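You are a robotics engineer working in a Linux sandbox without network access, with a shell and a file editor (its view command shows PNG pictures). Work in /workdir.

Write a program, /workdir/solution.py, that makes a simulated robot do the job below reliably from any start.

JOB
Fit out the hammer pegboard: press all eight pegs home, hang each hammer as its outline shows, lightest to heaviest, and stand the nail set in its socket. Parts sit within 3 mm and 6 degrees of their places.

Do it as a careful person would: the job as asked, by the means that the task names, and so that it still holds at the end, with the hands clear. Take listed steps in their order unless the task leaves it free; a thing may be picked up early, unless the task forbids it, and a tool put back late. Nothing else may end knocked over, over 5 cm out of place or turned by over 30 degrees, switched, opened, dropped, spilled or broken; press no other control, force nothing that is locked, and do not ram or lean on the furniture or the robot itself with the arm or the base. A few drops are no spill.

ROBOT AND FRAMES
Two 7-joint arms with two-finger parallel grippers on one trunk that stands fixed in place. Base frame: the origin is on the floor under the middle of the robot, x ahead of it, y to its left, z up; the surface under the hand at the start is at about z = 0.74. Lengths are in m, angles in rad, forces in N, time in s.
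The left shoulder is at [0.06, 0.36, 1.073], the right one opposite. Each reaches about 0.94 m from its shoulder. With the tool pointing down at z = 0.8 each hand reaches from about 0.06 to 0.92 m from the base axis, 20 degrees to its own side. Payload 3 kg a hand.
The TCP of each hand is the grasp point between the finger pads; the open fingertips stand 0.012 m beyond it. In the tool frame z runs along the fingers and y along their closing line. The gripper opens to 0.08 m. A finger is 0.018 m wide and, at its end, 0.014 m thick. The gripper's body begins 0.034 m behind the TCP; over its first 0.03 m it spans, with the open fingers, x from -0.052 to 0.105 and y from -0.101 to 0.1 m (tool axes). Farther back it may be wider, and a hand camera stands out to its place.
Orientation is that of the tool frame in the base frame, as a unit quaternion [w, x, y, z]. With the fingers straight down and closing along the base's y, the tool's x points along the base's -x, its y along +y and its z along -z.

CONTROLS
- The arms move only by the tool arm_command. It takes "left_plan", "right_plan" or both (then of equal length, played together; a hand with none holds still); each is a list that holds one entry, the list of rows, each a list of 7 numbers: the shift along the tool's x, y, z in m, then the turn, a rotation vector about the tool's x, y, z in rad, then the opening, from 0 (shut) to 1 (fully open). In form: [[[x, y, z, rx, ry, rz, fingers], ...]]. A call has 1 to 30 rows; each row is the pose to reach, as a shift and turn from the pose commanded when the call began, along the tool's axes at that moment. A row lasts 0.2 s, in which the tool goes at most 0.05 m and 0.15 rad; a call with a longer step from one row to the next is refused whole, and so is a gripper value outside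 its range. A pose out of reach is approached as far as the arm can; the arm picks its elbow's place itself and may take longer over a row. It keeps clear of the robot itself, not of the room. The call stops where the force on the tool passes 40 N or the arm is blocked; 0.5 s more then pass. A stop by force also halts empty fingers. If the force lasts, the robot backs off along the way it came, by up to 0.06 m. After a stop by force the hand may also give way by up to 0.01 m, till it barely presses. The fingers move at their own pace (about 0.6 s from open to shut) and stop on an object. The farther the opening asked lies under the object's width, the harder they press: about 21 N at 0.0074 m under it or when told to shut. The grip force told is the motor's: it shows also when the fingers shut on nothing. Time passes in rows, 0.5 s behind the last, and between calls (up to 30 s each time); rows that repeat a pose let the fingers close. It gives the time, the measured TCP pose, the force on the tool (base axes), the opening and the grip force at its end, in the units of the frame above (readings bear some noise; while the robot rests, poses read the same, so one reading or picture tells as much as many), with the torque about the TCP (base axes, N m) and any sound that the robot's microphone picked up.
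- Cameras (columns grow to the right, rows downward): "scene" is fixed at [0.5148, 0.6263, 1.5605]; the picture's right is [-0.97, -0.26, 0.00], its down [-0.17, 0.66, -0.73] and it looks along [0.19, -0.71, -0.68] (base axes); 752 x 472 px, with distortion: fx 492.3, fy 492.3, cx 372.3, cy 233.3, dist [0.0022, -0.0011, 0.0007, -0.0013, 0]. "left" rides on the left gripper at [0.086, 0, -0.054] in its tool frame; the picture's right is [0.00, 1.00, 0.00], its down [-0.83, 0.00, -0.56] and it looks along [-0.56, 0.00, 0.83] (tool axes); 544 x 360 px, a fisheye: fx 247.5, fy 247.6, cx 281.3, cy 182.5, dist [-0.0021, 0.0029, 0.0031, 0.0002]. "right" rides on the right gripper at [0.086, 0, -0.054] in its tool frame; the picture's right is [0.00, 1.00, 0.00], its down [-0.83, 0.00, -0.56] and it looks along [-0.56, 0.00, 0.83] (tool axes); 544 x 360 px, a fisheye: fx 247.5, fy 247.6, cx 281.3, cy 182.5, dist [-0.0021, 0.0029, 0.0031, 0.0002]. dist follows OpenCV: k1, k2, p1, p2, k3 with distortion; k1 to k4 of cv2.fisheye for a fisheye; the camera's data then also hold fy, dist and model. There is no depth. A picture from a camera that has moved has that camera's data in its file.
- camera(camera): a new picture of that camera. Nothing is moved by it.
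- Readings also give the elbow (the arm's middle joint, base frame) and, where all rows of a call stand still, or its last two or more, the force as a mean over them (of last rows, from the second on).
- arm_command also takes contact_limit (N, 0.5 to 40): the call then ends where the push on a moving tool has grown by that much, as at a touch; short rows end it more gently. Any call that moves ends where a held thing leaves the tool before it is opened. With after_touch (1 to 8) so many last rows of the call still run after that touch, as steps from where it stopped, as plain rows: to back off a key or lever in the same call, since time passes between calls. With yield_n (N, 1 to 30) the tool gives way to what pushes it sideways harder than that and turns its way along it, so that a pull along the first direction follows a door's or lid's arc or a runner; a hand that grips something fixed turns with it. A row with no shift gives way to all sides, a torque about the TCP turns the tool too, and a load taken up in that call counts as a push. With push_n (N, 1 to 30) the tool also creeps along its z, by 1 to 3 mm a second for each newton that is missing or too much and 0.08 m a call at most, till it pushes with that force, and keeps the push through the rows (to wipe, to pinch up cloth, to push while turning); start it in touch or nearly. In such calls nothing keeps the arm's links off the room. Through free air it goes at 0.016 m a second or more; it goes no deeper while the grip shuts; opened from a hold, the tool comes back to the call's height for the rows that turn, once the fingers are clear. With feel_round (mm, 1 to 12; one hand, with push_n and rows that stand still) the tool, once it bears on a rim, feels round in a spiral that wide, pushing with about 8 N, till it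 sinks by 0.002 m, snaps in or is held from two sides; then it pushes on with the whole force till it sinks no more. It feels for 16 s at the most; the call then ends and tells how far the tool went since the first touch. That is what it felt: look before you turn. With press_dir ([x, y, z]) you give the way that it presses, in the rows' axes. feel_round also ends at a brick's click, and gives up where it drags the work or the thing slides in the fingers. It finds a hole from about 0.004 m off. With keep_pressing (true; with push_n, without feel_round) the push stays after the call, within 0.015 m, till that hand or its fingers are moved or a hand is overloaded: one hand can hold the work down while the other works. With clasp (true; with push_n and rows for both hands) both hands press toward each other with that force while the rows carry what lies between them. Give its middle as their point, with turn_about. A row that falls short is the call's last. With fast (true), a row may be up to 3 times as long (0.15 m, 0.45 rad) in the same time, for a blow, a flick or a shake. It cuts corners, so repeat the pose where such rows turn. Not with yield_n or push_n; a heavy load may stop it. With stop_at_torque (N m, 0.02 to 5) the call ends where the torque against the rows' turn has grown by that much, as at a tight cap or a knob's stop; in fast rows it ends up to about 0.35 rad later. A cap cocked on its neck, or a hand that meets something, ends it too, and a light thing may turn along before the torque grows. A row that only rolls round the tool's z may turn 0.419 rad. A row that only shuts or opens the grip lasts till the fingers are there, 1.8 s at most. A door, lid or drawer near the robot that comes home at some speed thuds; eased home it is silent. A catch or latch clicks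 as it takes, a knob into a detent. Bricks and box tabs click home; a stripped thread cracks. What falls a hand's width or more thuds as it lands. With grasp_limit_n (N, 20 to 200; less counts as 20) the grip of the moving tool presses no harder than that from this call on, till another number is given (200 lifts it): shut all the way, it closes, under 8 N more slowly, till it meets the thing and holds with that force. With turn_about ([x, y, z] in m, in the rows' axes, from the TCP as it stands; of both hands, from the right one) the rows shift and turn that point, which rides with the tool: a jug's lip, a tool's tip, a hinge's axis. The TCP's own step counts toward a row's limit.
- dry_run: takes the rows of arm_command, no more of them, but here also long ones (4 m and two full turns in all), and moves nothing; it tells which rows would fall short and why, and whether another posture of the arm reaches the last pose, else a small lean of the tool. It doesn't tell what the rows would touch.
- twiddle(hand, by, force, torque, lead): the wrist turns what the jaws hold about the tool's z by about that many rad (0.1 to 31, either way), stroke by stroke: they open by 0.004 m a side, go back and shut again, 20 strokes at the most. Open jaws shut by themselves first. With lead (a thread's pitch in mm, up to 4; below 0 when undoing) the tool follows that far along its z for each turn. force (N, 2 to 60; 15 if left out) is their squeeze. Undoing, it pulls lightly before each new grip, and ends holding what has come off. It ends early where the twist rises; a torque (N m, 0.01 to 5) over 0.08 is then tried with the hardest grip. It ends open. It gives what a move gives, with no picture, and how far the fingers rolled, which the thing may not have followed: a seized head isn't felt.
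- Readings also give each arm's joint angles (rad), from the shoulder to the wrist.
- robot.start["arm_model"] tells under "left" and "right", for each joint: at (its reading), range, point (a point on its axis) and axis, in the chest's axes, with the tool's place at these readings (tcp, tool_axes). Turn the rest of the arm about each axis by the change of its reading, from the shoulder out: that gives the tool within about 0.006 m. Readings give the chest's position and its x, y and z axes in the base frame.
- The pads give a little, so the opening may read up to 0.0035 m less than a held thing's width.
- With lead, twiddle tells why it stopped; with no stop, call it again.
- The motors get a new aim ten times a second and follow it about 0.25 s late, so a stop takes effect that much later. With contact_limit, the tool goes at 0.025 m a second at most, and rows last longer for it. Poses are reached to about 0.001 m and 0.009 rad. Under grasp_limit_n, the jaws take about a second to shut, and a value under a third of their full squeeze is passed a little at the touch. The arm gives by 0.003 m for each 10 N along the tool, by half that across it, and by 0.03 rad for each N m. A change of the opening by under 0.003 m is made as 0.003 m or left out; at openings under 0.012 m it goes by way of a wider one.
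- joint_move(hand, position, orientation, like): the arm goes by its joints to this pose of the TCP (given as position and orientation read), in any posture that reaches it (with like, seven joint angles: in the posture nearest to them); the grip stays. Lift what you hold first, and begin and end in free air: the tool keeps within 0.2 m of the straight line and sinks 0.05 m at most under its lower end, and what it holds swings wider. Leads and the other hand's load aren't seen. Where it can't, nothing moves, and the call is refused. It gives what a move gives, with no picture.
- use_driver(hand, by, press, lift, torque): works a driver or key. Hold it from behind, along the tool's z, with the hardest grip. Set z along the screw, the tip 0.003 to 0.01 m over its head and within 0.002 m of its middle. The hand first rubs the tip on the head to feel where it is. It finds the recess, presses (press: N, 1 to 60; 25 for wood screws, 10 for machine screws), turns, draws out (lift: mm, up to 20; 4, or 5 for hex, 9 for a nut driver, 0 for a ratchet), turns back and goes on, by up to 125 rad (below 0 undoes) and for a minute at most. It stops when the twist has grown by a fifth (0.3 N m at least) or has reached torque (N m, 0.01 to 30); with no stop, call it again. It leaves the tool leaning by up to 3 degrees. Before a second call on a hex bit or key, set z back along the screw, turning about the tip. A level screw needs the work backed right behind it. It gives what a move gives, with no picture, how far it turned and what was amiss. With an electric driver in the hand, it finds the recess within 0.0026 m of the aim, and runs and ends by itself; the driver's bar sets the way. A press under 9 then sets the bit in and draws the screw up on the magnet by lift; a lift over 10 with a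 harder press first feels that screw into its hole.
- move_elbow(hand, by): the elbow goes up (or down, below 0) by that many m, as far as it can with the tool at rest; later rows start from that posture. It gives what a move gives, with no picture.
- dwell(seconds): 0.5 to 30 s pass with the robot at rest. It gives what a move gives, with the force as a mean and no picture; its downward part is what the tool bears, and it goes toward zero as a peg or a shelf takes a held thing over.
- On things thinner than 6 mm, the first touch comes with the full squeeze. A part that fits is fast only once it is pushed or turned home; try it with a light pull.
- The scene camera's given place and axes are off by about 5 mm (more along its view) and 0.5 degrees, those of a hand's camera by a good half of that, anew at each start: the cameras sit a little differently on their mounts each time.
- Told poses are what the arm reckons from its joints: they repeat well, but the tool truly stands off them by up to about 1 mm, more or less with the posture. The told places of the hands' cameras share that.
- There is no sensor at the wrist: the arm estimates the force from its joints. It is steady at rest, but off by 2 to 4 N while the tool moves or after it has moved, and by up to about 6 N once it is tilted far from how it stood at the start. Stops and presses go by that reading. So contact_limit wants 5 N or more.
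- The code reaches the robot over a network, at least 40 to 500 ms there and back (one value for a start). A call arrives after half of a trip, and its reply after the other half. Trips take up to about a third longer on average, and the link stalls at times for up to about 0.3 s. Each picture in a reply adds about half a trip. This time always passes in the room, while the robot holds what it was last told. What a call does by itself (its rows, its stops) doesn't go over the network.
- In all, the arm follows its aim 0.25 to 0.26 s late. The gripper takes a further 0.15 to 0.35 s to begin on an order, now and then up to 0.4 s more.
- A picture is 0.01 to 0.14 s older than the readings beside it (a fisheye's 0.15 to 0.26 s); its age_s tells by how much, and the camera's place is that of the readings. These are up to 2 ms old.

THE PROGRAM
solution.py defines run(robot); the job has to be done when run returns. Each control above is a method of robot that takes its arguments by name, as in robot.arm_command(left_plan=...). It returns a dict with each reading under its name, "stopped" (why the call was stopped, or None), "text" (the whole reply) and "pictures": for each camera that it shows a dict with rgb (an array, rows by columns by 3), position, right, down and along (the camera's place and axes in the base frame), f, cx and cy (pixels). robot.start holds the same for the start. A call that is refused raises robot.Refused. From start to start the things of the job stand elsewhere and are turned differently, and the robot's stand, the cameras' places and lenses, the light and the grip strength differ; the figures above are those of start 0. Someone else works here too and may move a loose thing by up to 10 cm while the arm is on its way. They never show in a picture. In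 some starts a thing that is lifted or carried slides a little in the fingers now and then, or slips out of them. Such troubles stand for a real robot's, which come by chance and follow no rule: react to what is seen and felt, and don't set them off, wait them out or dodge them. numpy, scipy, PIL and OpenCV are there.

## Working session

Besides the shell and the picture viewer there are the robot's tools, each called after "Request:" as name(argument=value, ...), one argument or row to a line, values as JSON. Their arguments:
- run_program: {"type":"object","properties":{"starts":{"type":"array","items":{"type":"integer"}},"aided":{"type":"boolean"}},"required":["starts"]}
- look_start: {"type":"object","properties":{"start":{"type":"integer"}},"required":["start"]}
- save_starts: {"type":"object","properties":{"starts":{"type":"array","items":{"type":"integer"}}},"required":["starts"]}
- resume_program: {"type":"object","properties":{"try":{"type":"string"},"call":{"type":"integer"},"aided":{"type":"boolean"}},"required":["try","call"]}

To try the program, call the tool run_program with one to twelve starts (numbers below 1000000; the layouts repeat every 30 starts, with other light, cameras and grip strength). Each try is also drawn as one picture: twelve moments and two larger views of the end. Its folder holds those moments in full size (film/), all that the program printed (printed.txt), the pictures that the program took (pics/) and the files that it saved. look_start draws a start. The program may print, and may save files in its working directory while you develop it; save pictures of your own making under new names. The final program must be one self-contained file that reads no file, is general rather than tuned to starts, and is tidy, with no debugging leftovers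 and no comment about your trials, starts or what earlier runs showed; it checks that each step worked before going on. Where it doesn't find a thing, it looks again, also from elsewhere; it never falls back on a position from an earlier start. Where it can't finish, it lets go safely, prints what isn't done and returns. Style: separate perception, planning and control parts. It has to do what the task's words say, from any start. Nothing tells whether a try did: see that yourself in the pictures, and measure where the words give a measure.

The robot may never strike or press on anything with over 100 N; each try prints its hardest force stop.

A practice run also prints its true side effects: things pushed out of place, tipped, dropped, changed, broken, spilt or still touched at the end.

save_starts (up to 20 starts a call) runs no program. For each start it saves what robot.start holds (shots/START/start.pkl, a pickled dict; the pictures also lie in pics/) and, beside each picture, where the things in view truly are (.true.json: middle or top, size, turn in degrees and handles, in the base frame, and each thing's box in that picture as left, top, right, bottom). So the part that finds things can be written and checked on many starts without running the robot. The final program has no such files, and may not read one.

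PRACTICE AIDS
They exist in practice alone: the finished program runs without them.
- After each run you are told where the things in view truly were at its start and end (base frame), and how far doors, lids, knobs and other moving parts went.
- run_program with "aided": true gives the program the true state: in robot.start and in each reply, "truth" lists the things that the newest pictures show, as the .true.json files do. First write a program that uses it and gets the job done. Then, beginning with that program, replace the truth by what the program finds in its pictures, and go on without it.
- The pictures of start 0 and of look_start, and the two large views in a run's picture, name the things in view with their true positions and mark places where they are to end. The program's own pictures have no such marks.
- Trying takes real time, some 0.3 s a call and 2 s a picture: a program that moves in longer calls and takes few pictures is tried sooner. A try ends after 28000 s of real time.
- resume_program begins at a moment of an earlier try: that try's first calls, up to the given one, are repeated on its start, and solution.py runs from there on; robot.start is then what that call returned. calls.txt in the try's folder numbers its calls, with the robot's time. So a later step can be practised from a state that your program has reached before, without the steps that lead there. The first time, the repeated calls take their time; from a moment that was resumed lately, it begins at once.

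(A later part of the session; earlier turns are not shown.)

```bash
cd /workdir && wc -l src/*.py && cat src/a_geometry.py src/b_models.py
```

```text
   78 src/a_geometry.py
  232 src/b_models.py
  362 src/c_perception.py
  277 src/d_planning.py
  215 src/e_passages.py
  145 src/f_control.py
  389 src/g_job.py
 1698 total
"""Fits out the hammer pegboard: presses the pegs home, hangs the hammers and stands the nail set.

The file has six parts: geometry, models, perception, planning, control and the job.
A pose is a 4 x 4 matrix. Tables of shapes are in mm, all else is in m, rad and N.
"""
from dataclasses import dataclass, replace
from heapq import merge
from itertools import product, repeat

import cv2
import numpy as np
from scipy.spatial.transform import Rotation

MM = 0.001


class Setback(Exception):
    """A step did not work; the job may look again and retry."""


class Slip(Setback):
    """A part has left the fingers."""


# ======================================================================================
# Geometry
# ======================================================================================

def shift(x=0.0, y=0.0, z=0.0):
    pose = np.eye(4)
    pose[:3, 3] = x, y, z
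    return pose


def turn(x=0.0, y=0.0, z=0.0):
    pose = np.eye(4)
    pose[:3, :3] = cv2.Rodrigues(np.array([x, y, z], float))[0]
    return pose


def step(six):
    """The pose made of a shift and a rotation vector."""
    return shift(*six[:3]) @ turn(*six[3:])


def step_between(start, end):
    """The shift and rotation vector that lead from one pose to another, in the axes of the first."""
    change = inv(start) @ end
    return np.r_[change[:3, 3], Rotation.from_matrix(change[:3, :3]).as_rotvec()]


def line(start, end, count):
    """Evenly spaced poses after start, up to end."""
    whole = step_between(start, end)
    return [start @ step(whole * (k + 1) / count) for k in range(count)]


def placed(pose, points):
    """Points given in a frame, in the axes that its pose (or each of many poses) is given in."""
    points = np.asarray(points, float)
    if pose.ndim == 2:
        return points @ pose[:3, :3].T + pose[:3, 3]
    return points @ pose[:, :3, :3].transpose(0, 2, 1) + pose[:, None, :3, 3]


def norm(vectors):
    return np.linalg.norm(vectors, axis=-1)


def distance(pose, other):
    return norm(pose[:3, 3] - other[:3, 3])


def is_upright(pose):
    return pose[2, 2] > 0.9


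inv = np.linalg.inv


# ======================================================================================
# Models
#
# The board's frame stands on the table under the board's face, in line with the middle
# of the peg rack: x into the board, y to the left, z up. A part's frame is at its top
# (head, knob or cap) with z pointing out of that top; a hanging hammer has the board's axes.
# ======================================================================================

class Shape:
    """A union of convex pieces, each spanning two neighbouring rings of a painted section."""

    def __init__(self, *sections):
        self.sections = sections
        self.pieces = [np.vstack(rings[k:k + 2]) for _, rings in sections for k in range(len(rings) - 1)]
        self.paints = [paint for paint, rings in sections for _ in range(len(rings) - 1)]
        self.points = np.vstack(self.pieces)


def oval(squareness):
    """A unit ring: a circle at squareness 2, more and more a square above that."""
    angle = np.linspace(0, 2 * np.pi, 16, endpoint=False)
    circle = np.c_[np.cos(angle), np.sin(angle)]
    return np.sign(circle) * np.abs(circle) ** (2 / squareness)


def rod(stations, flatten=1.0, squareness=2):
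    """Rings along -z from (distance from the top, radius)."""
    ring = oval(squareness)
    return np.array([np.c_[ring * [flatten * radius, radius], np.full(len(ring), -depth)]
                     for depth, radius in stations]) * MM


def bar(stations, squareness):
    """Rings along y from (y, top, bottom, half thickness)."""
    across, up = oval(squareness).T
    return np.array([np.c_[across * half, np.full(len(up), y), (up * (bottom - top) - top - bottom) / 2]
                     for y, top, bottom, half in stations]) * MM


def block(*stations):
    """Oblong rings along z from (z, x from, x to, y from, y to)."""
    return np.array([[(x0, y0, z), (x1, y0, z), (x1, y1, z), (x0, y1, z)] for z, x0, x1, y0, y1 in stations]) * MM


def skin(rings, spacing):
    """Points over the sides of a section, about a spacing apart."""
    patches = []
    for near, far in zip(rings, rings[1:]):
        for ring in np.linspace(near, far, 2 + int(norm(far - near).max() / spacing)):
            patches += [np.linspace(a, b, 1 + int(norm(b - a) / spacing), endpoint=False)
                        for a, b in zip(ring, np.roll(ring, 1, axis=0))]
    points = np.vstack(patches)
    return points[np.unique(np.round(points / (spacing / 2)), axis=0, return_index=True)[1]]


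@dataclass(eq=False)
class Kind:
    """What is known of a part before it is seen."""
    name: str
    shape: Shape
    badge: str            # the paint that gives it away
    length: float
    width: float          # between the pads
    rest_height: float    # of its axis, lying on a top
    balance: float        # distance of the centre of mass from the top
    home: np.ndarray = None    # in the board's frame

    def __post_init__(self):
        self.skin = np.vstack([skin(rings, 6 * MM) for _, rings in self.shape.sections])


def hammer_kind(name, colour, y, balance, head, handle):
    shape = Shape(*[("steel", rings) for rings in head], ("ash", handle[:4]), (colour, handle[3:]))
    half, _, _ = shape.points.max(0)
    return Kind(name, shape, colour, -handle[-1, 0, 2], 2 * handle[2, :, 1].max(), half, balance * MM,
                shift(-COLLAR - half - 2 * MM, y * MM, 290 * MM))


COLLAR = 3 * MM
HAMMERS = [
    hammer_kind("4 oz tack hammer", "yellow", 199.3, 55, [
        bar([(42.6, 6.2, 11.8, 2.8), (41.2, 4.4, 13.3, 4), (24.3, 2, 16.8, 6.1), (10.3, 0.5, 18.4, 9),
             (-2.1, 0, 18.2, 9.1), (-13.6, 0.1, 17.6, 8.6), (-34.3, 1.8, 15.5, 6.6), (-35, 3.3, 14.3, 5.7)], 4.1)],
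        rod([(15, 8.7), (45, 7.8), (73, 7.1), (112.2, 8.9), (175, 9.2), (222, 10.2), (225, 8.8)], 0.8, 2.6)),
    hammer_kind("8 oz curved claw hammer", "green", 86.3, 60, [
        bar([(48.2, 4.9, 21.1, 8.9), (46.6, 0.9, 24, 11.6), (36, 0.7, 23.8, 11.6), (31.1, 3.4, 20.1, 8.5),
             (25.1, 4.1, 18.5, 7.6), (10, 3.5, 20.6, 9.4)], 2),
        rod([(0, 9.5), (1.8, 12.6), (35.9, 13.7), (36.5, 12.1)], 0.73, 3.8),
        bar([(-3.4, -0.2, 20, 9.5), (-9.3, 0.5, 20.3, 9.2), (-18, 3.5, 20.4, 9.8), (-25.4, 8, 23.8, 10.5),
             (-33.2, 15.5, 30.7, 10.6), (-41, 28.4, 40.1, 10.7), (-47.3, 45.6, 49.1, 10.8)], 5.8)],
        rod([(35, 11.3), (57, 10.3), (79, 9.4), (125, 11.6), (200, 12.2), (245.7, 13.9), (250, 12.5)], 0.74, 2.9)),
    hammer_kind("12 oz straight claw hammer", "black", -53.7, 60, [
        bar([(60.3, 4.6, 24, 10.1), (58.8, 1.1, 27.4, 13.2), (36.7, 0.7, 27.4, 13.2), (31.4, 4, 25, 10.3),
             (24.6, 6.1, 23.7, 9), (11.1, 2.2, 26.6, 11.9)], 2.1),
        rod([(0.2, 10.9), (0.6, 12.7), (37.7, 15.3), (38.2, 13.3)], 0.7, 4.5),
        bar([(-3.5, 0, 17.8, 10.8), (-13.7, 0.6, 18.3, 10.2), (-26.5, 4.1, 17.6, 11.1), (-38.7, 8.6, 19.4, 11),
             (-51.7, 15.9, 22.9, 11.1), (-63.2, 24.7, 26.1, 11)], 5.9)],
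        rod([(36, 11.9), (60, 10.5), (85, 9.7), (128.6, 12), (208, 12.7), (253.8, 14.3), (258, 12.9)], 0.77, 2.8)),
    hammer_kind("16 oz cross peen hammer", "white", -177.6, 52, [
        bar([(33, 6.7, 28.8, 11.6), (30.9, 3.3, 32.7, 14), (22.9, 1.3, 34, 14.9), (3.2, 0, 34, 16.1),
             (-15.2, 0.3, 34.3, 16), (-25.6, 5.9, 33.8, 14.7), (-34, 12.9, 31.8, 13.7), (-37, 16.6, 28.6, 11.7)], 3.4)],
        rod([(30, 11.5), (52, 10.4), (74, 9.3), (120.8, 11.7), (192, 12.4), (236.1, 13.9), (240, 11.9)], 0.78, 2.6)),
]
PEG = Kind("peg", Shape(("walnut", rod([(0, 6), (3, 8.9), (10.6, 8.9)])), ("walnut", rod([(9, 4.8), (56, 4.8)])),
                        ("walnut", rod([(55, 8.9), (58, 8.9)])), ("walnut", rod([(57, 5.7), (71, 5.7), (72, 4.8)]))),
           "walnut", 72 * MM, 10 * MM, 9 * MM, 32 * MM)
SEATED_PEG = Shape(*PEG.shape.sections[:3])
PEG_STANDS_OUT = 58 * MM
NAIL_SET = Kind("nail set", Shape(("red", rod([(0, 5.4), (20.5, 5.4)], squareness=12)),
                                  ("steel", rod([(20, 3.85), (81.5, 3.85), (104, 1.1)]))),
                "red", 104 * MM, 11 * MM, 5 * MM, 40 * MM, shift(-30 * MM, -243.4 * MM, 189 * MM))

SHOWN_AT_HOME = {PEG: SEATED_PEG, NAIL_SET: Shape(NAIL_SET.shape.sections[0], ("steel", rod([(20, 3.85), (53, 3.85)])))}

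# Each paint as the logarithm of its colour over the table's: brightness, red-green, yellow-blue.
TINTS = {"yellow": (0.04, 0.04, 0.86), "green": (-0.27, -0.57, -0.26), "black": (-0.62, -0.12, -0.3),
         "white": (0.58, -0.12, -0.26), "ash": (0.09, 0.08, 0.19), "steel": (-0.5, -0.05, -0.19),
         "red": (-0.31, 0.67, 0.25), "walnut": (-0.55, 0.16, 0.08)}

HOLES = np.array([(0, 220.9, 267.9), (0, 178.8, 268), (0, 110.6, 266.2), (0, 63.6, 261.8), (0, -28.6, 260.9),
                  (0, -77.7, 267.3), (0, -154.1, 251.6), (0, -200.2, 251.5)]) * MM
PEG_HOMES = [shift(*hole) @ turn(y=-np.pi / 2) @ shift(z=PEG_STANDS_OUT) for hole in HOLES]
RACK_PLACES = [shift((-248 + 42 * row) * MM, side * MM, 78 * MM) for side in (24, -24) for row in range(4)]
SOCKET = block((77.6, -44.8, 0, -261, -227.5), (135, -44.8, 0, -261, -227.5))
SOCKET_TOP = SOCKET[..., 2].max()

# What shows on the board's face: the painted outlines, the holes and the socket.
BOARD = Shape(*[("outline", placed(kind.home, rings) * [0, 1, 1])
                for kind in HAMMERS for _, rings in kind.shape.sections],
              *[("hole", hole + rod([(0, 5.9)] * 2)[..., ::-1]) for hole in HOLES], ("socket", SOCKET))

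TABLE_HEIGHT = 0.74
FURNITURE = {
    "table": block((-60, -355, 22, -1100, 395), (0, -355, 22, -1100, 395)),
    "socket": SOCKET,
    "rack": block((0, -266, 0, -40, 40), (20, -266, 0, -40, 40)),
    "rack's foot": block((0, -266, -104, -55, 55), (4, -266, -104, -55, 55)),
    "wall": block((-700, 20, 200, -1500, 1500), (1200, 20, 200, -1500, 1500)),
    "board": block((0, 0, 22, -277, 265), (345, 0, 22, -277, 265)),
    "cradle": block((0, -214, -157, -381, -358), (18, -214, -157, -381, -358)),
    "other work": block((0, -310, 0, -1100, -470), (35, -310, 0, -1100, -470)),
    "other tools": block((0, -330, 0, -1100, -640), (150, -330, 0, -1100, -640)),
    "poster": block((0, -80, 22, -1100, -495), (330, -80, 22, -1100, -495)),
}
TOPS = {"table": 0.0, "rack": 20 * MM, "rack's foot": 4 * MM, "cradle": 11 * MM}    # the heights at which they bear
ROBOT_STAND = block((0, -400, 200, -550, 550), (750, -400, 200, -550, 550))
ARM_BASE = block((-340, -90, 90, -90, 90), (90, -90, 90, -90, 90))

# The dark finger pads of the open hand as its camera sees them, in the tool's frame.
PAD_RIM = np.array([(8, 49.9, 10.7), (8, 38.6, 10.5), (-1, 38, 9.4), (-6, 39.1, 8.1), (-10, 40.6, -4.2),
                    (-10, 49.3, -4.1), (8, 49.6, -4.6)]) * MM
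PADS = Shape(*[("pad", [PAD_RIM * [1, side, 1]] * 2) for side in (1, -1)])

CAMERA_PLACE, CAMERA_ALONG = np.array([(0.086, 0, -0.054), (-0.56, 0, 0.83)])
FULL_OPENING = 0.08
PALM_DEPTH = 34 * MM
FINGER = block((12, -9, 9, 0, 13), (-5, -9, 9, 0, 15), (-22, -10.5, 10.5, 0, 26), (-34, -10.5, 10.5, 0, 26))
HAND_BODY = [block((-34, 0, 0, -80, 80), (-34, -21, 21, -101, 101), (-60, -26, 26, -103, 103),
                   (-100, -32, 32, -95, 95), (-135, -42, 42, -90, 90)),
             block((-47, -52, -22, -32, 32), (-85, -52, -22, -32, 32)),
             block((-47, 88, 100, -18, 18), (-68, 72, 114, -18, 18), (-90, 30, 100, -18, 18))]
PALM_EDGE = Shape(*[("hand", block((-34, -21, 21, y, y + 26), (-50, -24, 24, y, y + 26)))
                    for y in range(-104, 104, 26)])


def fingers(points, opening):
    """Points of one finger, for both fingers at an opening."""
    return [(points + [0, opening / 2, 0]) * [1, side, 1] for side in (1, -1)]


FINGER_SKIN = skin(FINGER, 6 * MM)
BODY_SKIN = np.vstack([skin(rings, 11 * MM) for rings in HAND_BODY])


def hand_points(opening):
    return np.vstack([BODY_SKIN] + fingers(FINGER_SKIN, opening))


@dataclass(eq=False)
class Part:
    kind: Kind
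    pose: np.ndarray = None    # in the base frame; None while it is held or lost
    home: np.ndarray = None    # in the board's frame, once it has been put there
    done: bool = False         # seen to sit there as it should
    placings: int = 0          # how often it has been put there

    @property
    def shape(self):
        """As much of it as shows."""
        return self.kind.shape if self.home is None else SHOWN_AT_HOME.get(self.kind, self.kind.shape)

    def lose(self):
        self.pose, self.home, self.done = None, None, False


LYING = turn(y=np.pi / 2)


def top_under(points):
    """The heights of what things lie on at these points of the board's frame."""
    heights = np.zeros(np.shape(points)[:-1])
    for name, height in TOPS.items():
        corners = FURNITURE[name][0, :, :2]
        over = (points[..., :2] > corners.min(0)) & (points[..., :2] < corners.max(0))
        heights = np.maximum(heights, height * over.all(-1))
    return heights


def laid_down(board, kind, pose):
    """The pose of a part that lies at rest with the place and heading of this one; a hammer's handle slopes."""
    bearing = shift(z=-0.015 if kind in HAMMERS else -kind.balance)
    local = inv(board) @ pose @ bearing
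    level = shift(*local[:2, 3], top_under(local[:3, 3]) + kind.rest_height) @ turn(z=np.arctan2(*local[1::-1, 2]))
    handle = placed(inv(bearing), kind.skin[kind.skin[:, 2] < -0.05])
    spots = placed(level @ LYING, handle)
    slope = ((spots[:, 2] - top_under(spots)) / -handle[:, 2]).min() if kind in HAMMERS else 0
    return board @ level @ LYING @ turn(y=-max(slope, -0.15)) @ inv(bearing)


@dataclass
class Scene:
    board: np.ndarray
    parts: list

    def standing(self, without=()):
        return [part for part in self.parts if part.pose is not None and part not in without]

    def free_rack_places(self):
        places = [self.board @ place for place in RACK_PLACES]
        return [place for place in places if all(distance(place, part.pose) > 0.015 for part in self.standing())]
```

```bash
cd /workdir && cat src/c_perception.py
```

```text
# ======================================================================================
# Perception
# ======================================================================================

# From red, green and blue to brightness, red against green, and yellow against blue.
OPPONENT = np.array([[1 / 3, 1 / 3, 1 / 3], [1.5, -1.5, 0], [0.6, 0.6, -1.2]], np.float32)


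def told_camera_pose(picture):
    pose = shift(*picture["position"])
    axes = np.array([picture["right"], picture["down"], picture["along"]]).T
    pose[:3, :3] = Rotation.from_matrix(axes).as_matrix()
    return pose


def sample(image, pixels):
    grid = np.asarray(pixels, np.float32).reshape(-1, pixels.shape[-2], 2)
    values = cv2.remap(image, grid, None, cv2.INTER_LINEAR)
    return values.reshape(pixels.shape[:-1] + image.shape[2:])


class View:
    """A picture with its lens, its pose, and a mask of where nothing known is in the way."""

    def __init__(self, picture, pose):
        self.pose = pose
        self.rgb = np.asarray(picture["rgb"], np.float32)
        self.colour = cv2.GaussianBlur(self.rgb, (0, 0), 0.6) @ OPPONENT.T
        self.focus = np.array([picture["f"], picture.get("fy", picture["f"])])
        self.centre = np.array([picture["cx"], picture["cy"]])
        self.dist = np.r_[picture.get("dist", []), np.zeros(5)]
        self.fisheye = picture.get("model") == "fisheye"
        rows, columns = np.indices(self.rgb.shape[:2])
        self.free = np.zeros(rows.shape, np.uint8)
        self.fingers = self.free.copy()
        self.free[2:-2, 2:-2] = 1
        if self.fisheye:
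            self.free[np.hypot(columns - self.centre[0], rows - self.centre[1]) > 1.06 * self.focus[0]] = 0

    def lens(self, points):
        """Pixels of points given in the camera's axes."""
        flat, depth, k = points[..., :2], points[..., 2:], self.dist
        if self.fisheye:
            radius = norm(flat)[..., None] + 1e-12
            angle = np.minimum(np.arctan2(radius, depth), 1.6)
            a2 = angle ** 2
            bent = flat / radius * angle * (1 + a2 * (k[0] + a2 * (k[1] + a2 * (k[2] + a2 * k[3]))))
        else:
            flat = np.clip(flat / np.maximum(depth, 1e-6), -2, 2)
            r2 = (flat ** 2).sum(-1, keepdims=True)
            skew = np.array([k[3], k[2]])
            bent = flat * (1 + r2 * (k[0] + r2 * (k[1] + r2 * k[4])) + 2 * (flat @ skew)[..., None]) + r2 * skew
        return bent * self.focus + self.centre

    def pixels(self, points):
        return self.lens(placed(inv(self.pose), points))

    def cover(self, shape, pose, margin=0):
        """A mask of the pixels that a shape covers."""
        mask = np.zeros_like(self.free)
        for piece in shape.pieces:
            hull = cv2.convexHull(np.int32(self.pixels(placed(pose, piece)) * 16))
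            cv2.fillConvexPoly(mask, hull, 1, shift=4)
        return cv2.dilate(mask, np.ones((2 * margin + 1,) * 2, np.uint8))

    def screened(self, parts):
        """A mask of what the hand, the thing in it and these parts hide."""
        mask = self.fingers.copy()
        for part in parts:
            mask |= self.cover(part.shape, part.pose, 3)
        return mask

    def range_to(self, shape, pose):
        return norm(placed(pose, shape.points.mean(0)) - self.pose[:3, 3])


def silhouette(view, shape, pose):
    """Points along a shape's outline in a view: in its own frame, as pixels, their outward normals, their paints."""
    to_camera = inv(view.pose) @ pose
    fine = np.zeros(np.multiply(view.free.shape, 2), np.uint8)
    starts, ends, paints = [], [], []
    for piece, paint in zip(shape.pieces, shape.paints):
        pixels = view.lens(placed(to_camera, piece))
        hull = cv2.convexHull(np.float32(pixels), returnPoints=False)[:, 0]
        cv2.fillConvexPoly(fine, np.int32(pixels[hull] * 32), 1, shift=4)
        starts.append(piece[hull])
        ends.append(piece[np.roll(hull, -1)])
        paints += [paint] * len(hull)
    starts, ends = np.vstack(starts), np.vstack(ends)
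    spans = view.lens(placed(to_camera, ends)) - view.lens(placed(to_camera, starts))
    lengths = norm(spans) + 1e-9
    total = np.cumsum(lengths)
    marks = np.arange(1e-3, total[-1], max(2.0, total[-1] / 4000))
    edge = np.searchsorted(total, marks)
    points = ends[edge] + (starts - ends)[edge] * ((total[edge] - marks) / lengths[edge])[:, None]
    pixels = view.lens(placed(to_camera, points))
    normals = spans[edge][:, ::-1] * [1, -1] / lengths[edge, None]
    keep = sample(fine, 2 * (pixels + 1.2 * normals)) == 0
    return points[keep], pixels[keep], normals[keep], np.array(paints)[edge[keep]]


class Trace:
    """The edges that a view shows near the outline of a shape."""

    def __init__(self, view, shape, covered, pose, reach):
        self.view = view
        points, pixels, normals, paints = silhouette(view, shape, pose)
        free = np.uint8(view.free > covered)
        self.outline_size = len(points)
        self.points, self.normals, self.paints = points[:0], normals[:0], paints[:0]
        self.found, self.strength = pixels[:0], np.zeros(0)
        seen = (sample(free, pixels + 2 * normals) & sample(free, pixels - 2 * normals)) > 0
        if seen.any():
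            self.points, self.normals, self.paints = points[seen], normals[seen], paints[seen]
            self._seek(pixels[seen], reach, free)

    def _seek(self, pixels, reach, free):
        """Along each normal, takes the sharp change of colour that has the shape's own paint on its inner side."""
        offsets = np.arange(-reach - 2.5, reach + 2.51, 0.5)
        probes = pixels[:, None] + offsets[:, None] * self.normals[:, None]
        aside = (self.normals[:, ::-1] * [1, -1])[:, None]
        profile = np.mean([sample(self.view.colour, probes + k * aside) for k in (-1, 0, 1)], axis=0)
        level = profile[..., 0].mean(1)[:, None] + 15
        change = norm(profile[:, 4:] - profile[:, :-4]) / level
        own = sample(self.view.colour, pixels - 2.5 * self.normals)
        for paint in set(self.paints):
            own[self.paints == paint] = np.median(own[self.paints == paint], axis=0)
        unlike = norm((profile - own[:, None]) * [0.5, 1, 1]) / level
        inner, outer = unlike[:, :-10], unlike[:, 10:]
        before, middle, after = change[:, 2:-4], change[:, 3:-3], change[:, 4:-2]
        offsets = offsets[5:-5]
        merit = (np.sqrt(middle) * (middle >= before) * (middle >= after) * sample(free, probes[:, 5:-5])
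                 * (outer + 0.05) / (outer + inner + 0.1) * np.exp(-(offsets / reach) ** 2))
        at = np.arange(len(pixels)), merit.argmax(1)
        between = 0.25 * (after - before)[at] / np.maximum((2 * middle - before - after)[at], 1e-6)
        self.found = pixels + (offsets[at[1]] + np.clip(between, -0.25, 0.25))[:, None] * self.normals
        self.strength = np.clip(middle[at] / 0.12, 0, 1) ** 2 * (merit[at] > 0)

    def misfit(self, pose):
        return ((self.view.pixels(placed(pose, self.points)) - self.found) * self.normals).sum(1)


SEEN, SURE = 0.5, 0.72    # the support with which a fit is believed, and with which no better one is sought


@dataclass
class Fit:
    pose: np.ndarray
    support: float    # share of the visible outline that lies on an edge
    visible: float    # share of the outline that could be seen


def fit_shape(sights, guess, slack, reach, pivot=np.eye(4)):
    """Moves a rigid thing onto its edges; a sight is a view, a shape of the thing, and a mask of what hides that.

    slack tells how far the guess may be off, as a shift and turn in the frame pivot (given in the thing's own).
    """
    slack = np.array(slack, float)
    loose = np.flatnonzero(slack)
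    amounts = np.zeros(len(loose))

    def pose_at(values):
        six = np.zeros(6)
        six[loose] = values * slack[loose]
        return guess @ pivot @ step(six) @ inv(pivot)

    def misfits(values):
        return np.concatenate([trace.misfit(pose_at(values)) for trace in traces])

    for span in np.round(np.r_[np.geomspace(reach, 2.5, 2 + int(reach) // 3), 2.5] * 2) / 2:
        traces = [Trace(*sight, pose_at(amounts), span) for sight in sights]
        if sum(len(trace.points) for trace in traces) < 12:
            return Fit(guess, 0.0, 0.0)
        strength = np.concatenate([trace.strength for trace in traces])
        errors = misfits(amounts)
        slopes = np.array([misfits(amounts + 0.01 * unit) - errors for unit in np.eye(len(loose))]).T / 0.01
        change = np.zeros(len(loose))
        for tolerance in np.geomspace(span, 0.28 * span, 6):
            weights = strength / (1 + ((errors + slopes @ change) / tolerance) ** 2) ** 2 / tolerance ** 2
            weighted = slopes.T * weights
            change = -np.linalg.solve(weighted @ slopes + np.eye(len(loose)), weighted @ errors + amounts)
        amounts += change
    support = np.mean(strength * (np.abs(misfits(amounts)) < 1.2))
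    return Fit(pose_at(amounts), float(support), len(strength) / sum(trace.outline_size for trace in traces))


def hand_view(picture, tool, mount, opening):
    """A hand camera's view; its mask leaves out the palm, and its fingers are noted apart."""
    view = View(picture, tool @ mount)
    view.free &= 1 - view.cover(PALM_EDGE, tool, 3)
    view.fingers = view.cover(Shape(*[("hand", rings) for rings in fingers(FINGER, opening)]), tool, 2)
    return view


def calibrate_mount(picture, told_mount):
    """Where a hand's camera sits on its tool, from the pads of the open hand if they show."""
    fit = fit_shape([(View(picture, np.eye(4)), PADS, 0)], inv(told_mount), [3 * MM] * 3 + [0.004] * 3, 20, told_mount)
    return inv(fit.pose) if fit.support > 0.6 else told_mount


def search_board(views):
    """A rough pose of the board: where the red of the pictures best fills its painted handles."""
    on = np.array([placed(kind.home, (0, 0, -depth)) * [0, 1, 1] for kind in HAMMERS
                   for depth in np.linspace(0.01, kind.length - 0.01, 7)])
    points = np.vstack([on, on[np.arange(len(on)) % 7 > 0] + [0, 0.03, 0], on[np.arange(len(on)) % 7 > 0] - [0, 0.03, 0],
                        on[::7] + [0, 0, 0.025]])
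    weights = np.where(np.arange(len(points)) < len(on), 1.0, -len(on) / (len(points) - len(on)))
    reds = [cv2.GaussianBlur(np.clip(2.5 * np.log((view.rgb[..., 0] + 5) / (view.rgb[..., 1] + 5)) - 0.8, 0, 1)
                             * (view.free > view.fingers), (0, 0), 1.5) for view in views]

    def best(xs, ys, yaws):
        poses = np.array([shift(x, y, TABLE_HEIGHT) @ turn(z=yaw) for x in xs for y in ys for yaw in yaws])
        spots = placed(poses, points)
        return poses[np.argmax(sum(sample(red, view.pixels(spots)) @ weights for view, red in zip(views, reds)))]

    rough = best(np.arange(0.7, 1.1, 0.012), np.arange(-0.4, 0.4, 0.01), [-0.15, 0, 0.15])
    near = np.linspace(-0.02, 0.02, 9)
    return best(rough[0, 3] + near, rough[1, 3] + near, np.linspace(-0.2, 0.2, 11))


def fit_board(views, scene, slack, reach):
    """Fits the board's face together with the pegs that are seated in it."""
    pegs = [part for part in scene.standing() if part.kind is PEG and part.done]
    others = scene.standing(pegs)
    sights = [(view, BOARD, view.screened(pegs + others)) for view in views]
    if pegs:
        row = Shape(*[(paint, placed(peg.home, rings)) for peg in pegs for paint, rings in SEATED_PEG.sections])
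        sights += [(view, row, view.screened(others)) for view in views]
    return fit_shape(sights, scene.board, [slack, slack, slack, 0.004, 0.004, slack * 2], reach, shift(z=0.2))


TINT_AXES = np.array([[1 / 3, 1 / 3, 1 / 3], [1, -1, 0], [0.5, 0.5, -1]], np.float32)
TINT_SCALE = np.array([0.35, 0.08, 0.15], np.float32)


def tints(view, board):
    """The view's colours measured against the table's own, or None if it shows too little of the table."""
    logs = np.log(cv2.GaussianBlur(view.rgb, (0, 0), 0.8) + 5) @ TINT_AXES.T
    pixels = view.pixels(placed(board, np.mgrid[-0.34:-0.02:0.01, -0.45:0.38:0.01, 0:1].reshape(3, -1).T))[None]
    seen = sample(np.uint8(view.free > view.fingers), pixels)[0] > 0
    return logs - np.median(sample(logs, pixels)[0][seen], axis=0) if seen.sum() > 200 else None


def likeness(tint, paint):
    wanted = np.float32(TINTS[paint]) / TINT_SCALE
    return np.clip(1.15 - 1.3 * norm(tint / TINT_SCALE - wanted) / norm(wanted), 0, 1).astype(np.float32)


def search_lying(view, board, kind, height, covered):
    """Rough poses of a part that lies on a top of that height: where its paints show and their surround doesn't."""
    tint = tints(view, board)
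    if tint is None:
        return []
    cell, corner = 3 * MM, np.array([-0.42, -0.64])
    grid = np.mgrid[0:148, 0:350].transpose(1, 2, 0) * cell + corner
    pixels = view.pixels(placed(board, np.dstack([grid, np.full(grid.shape[:2], height + kind.rest_height)])))
    free = sample(np.uint8(view.free > covered), pixels)
    maps = {paint: sample(likeness(tint, paint), pixels) * free for paint in set(kind.shape.paints)}

    probes = []
    for paint, rings in kind.shape.sections:
        middles = np.vstack([np.linspace(a, b, 1 + int(norm(b - a) / 0.012), endpoint=False)
                             for a, b in zip(rings.mean(1), rings.mean(1)[1:])])
        if abs(middles[:, 1]).max() > 0.01:
            middles = middles[abs(middles[:, 1]) < 0.03]
        probes.append((paint, middles, 1.0 if paint == kind.badge else 0.4))
    badge = np.vstack([middles for paint, middles, _ in probes if paint == kind.badge])
    anchor = badge.mean(0)
    ends = np.array([badge[0] + [0, 0, 0.01], badge[-1] - [0, 0, 0.02]]).repeat(len(badge) // 3 + 1, axis=0)
    aside = [0, kind.width / 2 + 0.011, 0]
    probes = [probe for probe in probes if probe[0] != kind.badge] + [
        (kind.badge, badge, 1.0), (kind.badge, np.vstack([badge + aside, badge - aside, ends]), -1.0)]

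    cells = np.argwhere(maps[kind.badge] > 0.35)
    cells = cells[np.argsort(-maps[kind.badge][tuple(cells.T)])][::1 + len(cells) // 700]
    if not len(cells):
        return []
    headings = np.array([turn(z=angle) @ LYING @ shift(*-anchor) for angle in np.radians(np.arange(0, 360, 3))])
    scores = sum(weight * sample(maps[paint], (cells[:, None, None] + placed(headings, points)[..., :2] / cell)
                                 .reshape(len(cells), -1, 2)[..., ::-1]).reshape(len(cells), len(headings), -1).mean(2)
                 for paint, points, weight in probes)
    poses = []
    while len(poses) < 3 and scores.max() > 0.3:
        at, heading = np.unravel_index(scores.argmax(), scores.shape)
        poses.append(board @ shift(*(cells[at] * cell + corner), height + kind.rest_height) @ headings[heading])
        scores[np.ix_(norm(cells - cells[at]) * cell < kind.length / 3,
                      headings[:, :3, 2] @ headings[heading, :3, 2] > 0)] = 0
    return poses


def best_fit(sights, guesses, slack, reach, pivot=np.eye(4)):
    """The fit from the first guess that leaves no doubt, else the best from all."""
    best = Fit(guesses[0], 0.0, 0.0)
    for guess in guesses:
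        fit = fit_shape(sights, guess, slack, reach, pivot)
        best = max(best, fit, key=lambda fit: fit.support * (fit.visible > 0.15))
        if best.support > SURE:
            break
    return best


def sights_of(views, scene, part, pose):
    """A part in the views, hidden by the hand and by the parts that are nearer."""
    return [(view, part.shape, view.screened([
        other for other in scene.standing([part])
        if view.range_to(other.shape, other.pose) < view.range_to(part.shape, pose)])) for view in views]


def fit_resting(views, scene, part, guess, reach):
    """Fits a part that stands or lies on a top: flat on it if that will do, else propped up in any way."""
    sights, middle = sights_of(views, scene, part, guess), shift(z=-part.kind.length / 2)
    if is_upright(guess):
        return fit_shape(sights, guess, [0.005, 0.005, 0, 0, 0, 0], reach, middle)
    flat = fit_shape(sights, laid_down(scene.board, part.kind, guess), [0, 0.01, 0.01, 0.06, 0, 0], reach, middle)
    if flat.support > SURE:
        return flat
    slack = [0.008, 0.01, 0.01, 0.06, 0.08, 0.1 * (part.kind in HAMMERS)]
    propped = best_fit(sights, [flat.pose, guess], slack, reach, middle)
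    return propped if propped.support > flat.support + 0.15 else flat


def search_resting(views, scene, part):
    """The best fit of a part that may be anywhere on the bench."""
    others = scene.standing([part])
    heights = [TOPS[name] for name in ["table", "rack"] + ["cradle"] * (part.kind is NAIL_SET)]
    guesses = scene.free_rack_places() if part.kind is PEG else []
    for view in views:
        covered = view.screened(other for other in others if other.kind is part.kind or other.home is not None)
        guesses += [guess for height in heights for guess in search_lying(view, scene.board, part.kind, height, covered)]
    fits = [fit_resting(views, scene, part, guess, 6) for guess in guesses]
    return max(fits, key=lambda fit: fit.support * (fit.visible > 0.3), default=Fit(None, 0.0, 0.0))


def fit_held(view, tool, kind, grasp):
    """Fits a part between the pads, where it can have slid and pivoted."""
    slips = sorted(product((0, 5, -5, 10, -10, 17, -17, 25, -25), (0, 0.12, -0.12, 0.3, -0.3, 0.5, -0.5)),
                   key=lambda slip: abs(slip[0]) + 40 * abs(slip[1]))
    guesses = [tool @ turn(y=pivot) @ inv(grasp) @ shift(z=slide * MM) for slide, pivot in slips]
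    covered = 0 if abs(grasp[2, 2]) > 0.9 else view.fingers
    slack = [0.004, 0.0005, 0.004, 0.012, 0.12, 0.15] if kind in HAMMERS else [0.0015, 0.0005, 0.004, 0.012, 0.12, 0]
    return best_fit([(view, kind.shape, covered)], guesses, slack, 10, shift(*grasp[:3, 3]))


def fit_placed(view, scene, part, pose):
    """Fits a part that should be at home with this pose."""
    if part.kind is PEG:
        guesses, slack = [pose @ shift(z=out * MM) for out in (0, 4, 8)], [0.0005, 0.0005, 0.004, 0.01, 0.01, 0]
    elif part.kind is NAIL_SET:
        guesses, slack = [pose @ shift(z=out * MM) for out in (0, 6)], [0.001, 0.001, 0.004, 0.02, 0.02, 0.05]
    else:
        guesses, slack = [pose @ shift(x=-out * MM) for out in (0, 8, 18)], [0.004, 0.004, 0.004, 0.05, 0.02, 0.2]
    return best_fit(sights_of([view], scene, part, pose), guesses, slack, 8)


def misplacement(kind, home, pose):
    """How far a part is off its home, where 1 is what the job allows. A hammer has some play along its pegs."""
    spots = np.outer([0, -kind.length / 2], [0, 0, 1])
    shifts = (placed(inv(home) @ pose, spots) - spots) * [0.4 if kind in HAMMERS else 1, 1, 1]
    turns = step_between(home, pose)[3:] * [1, 1, 0.7 * (kind in HAMMERS)]
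    return max(norm(shifts).max() / (3 * MM), norm(turns) / np.radians(6))
```

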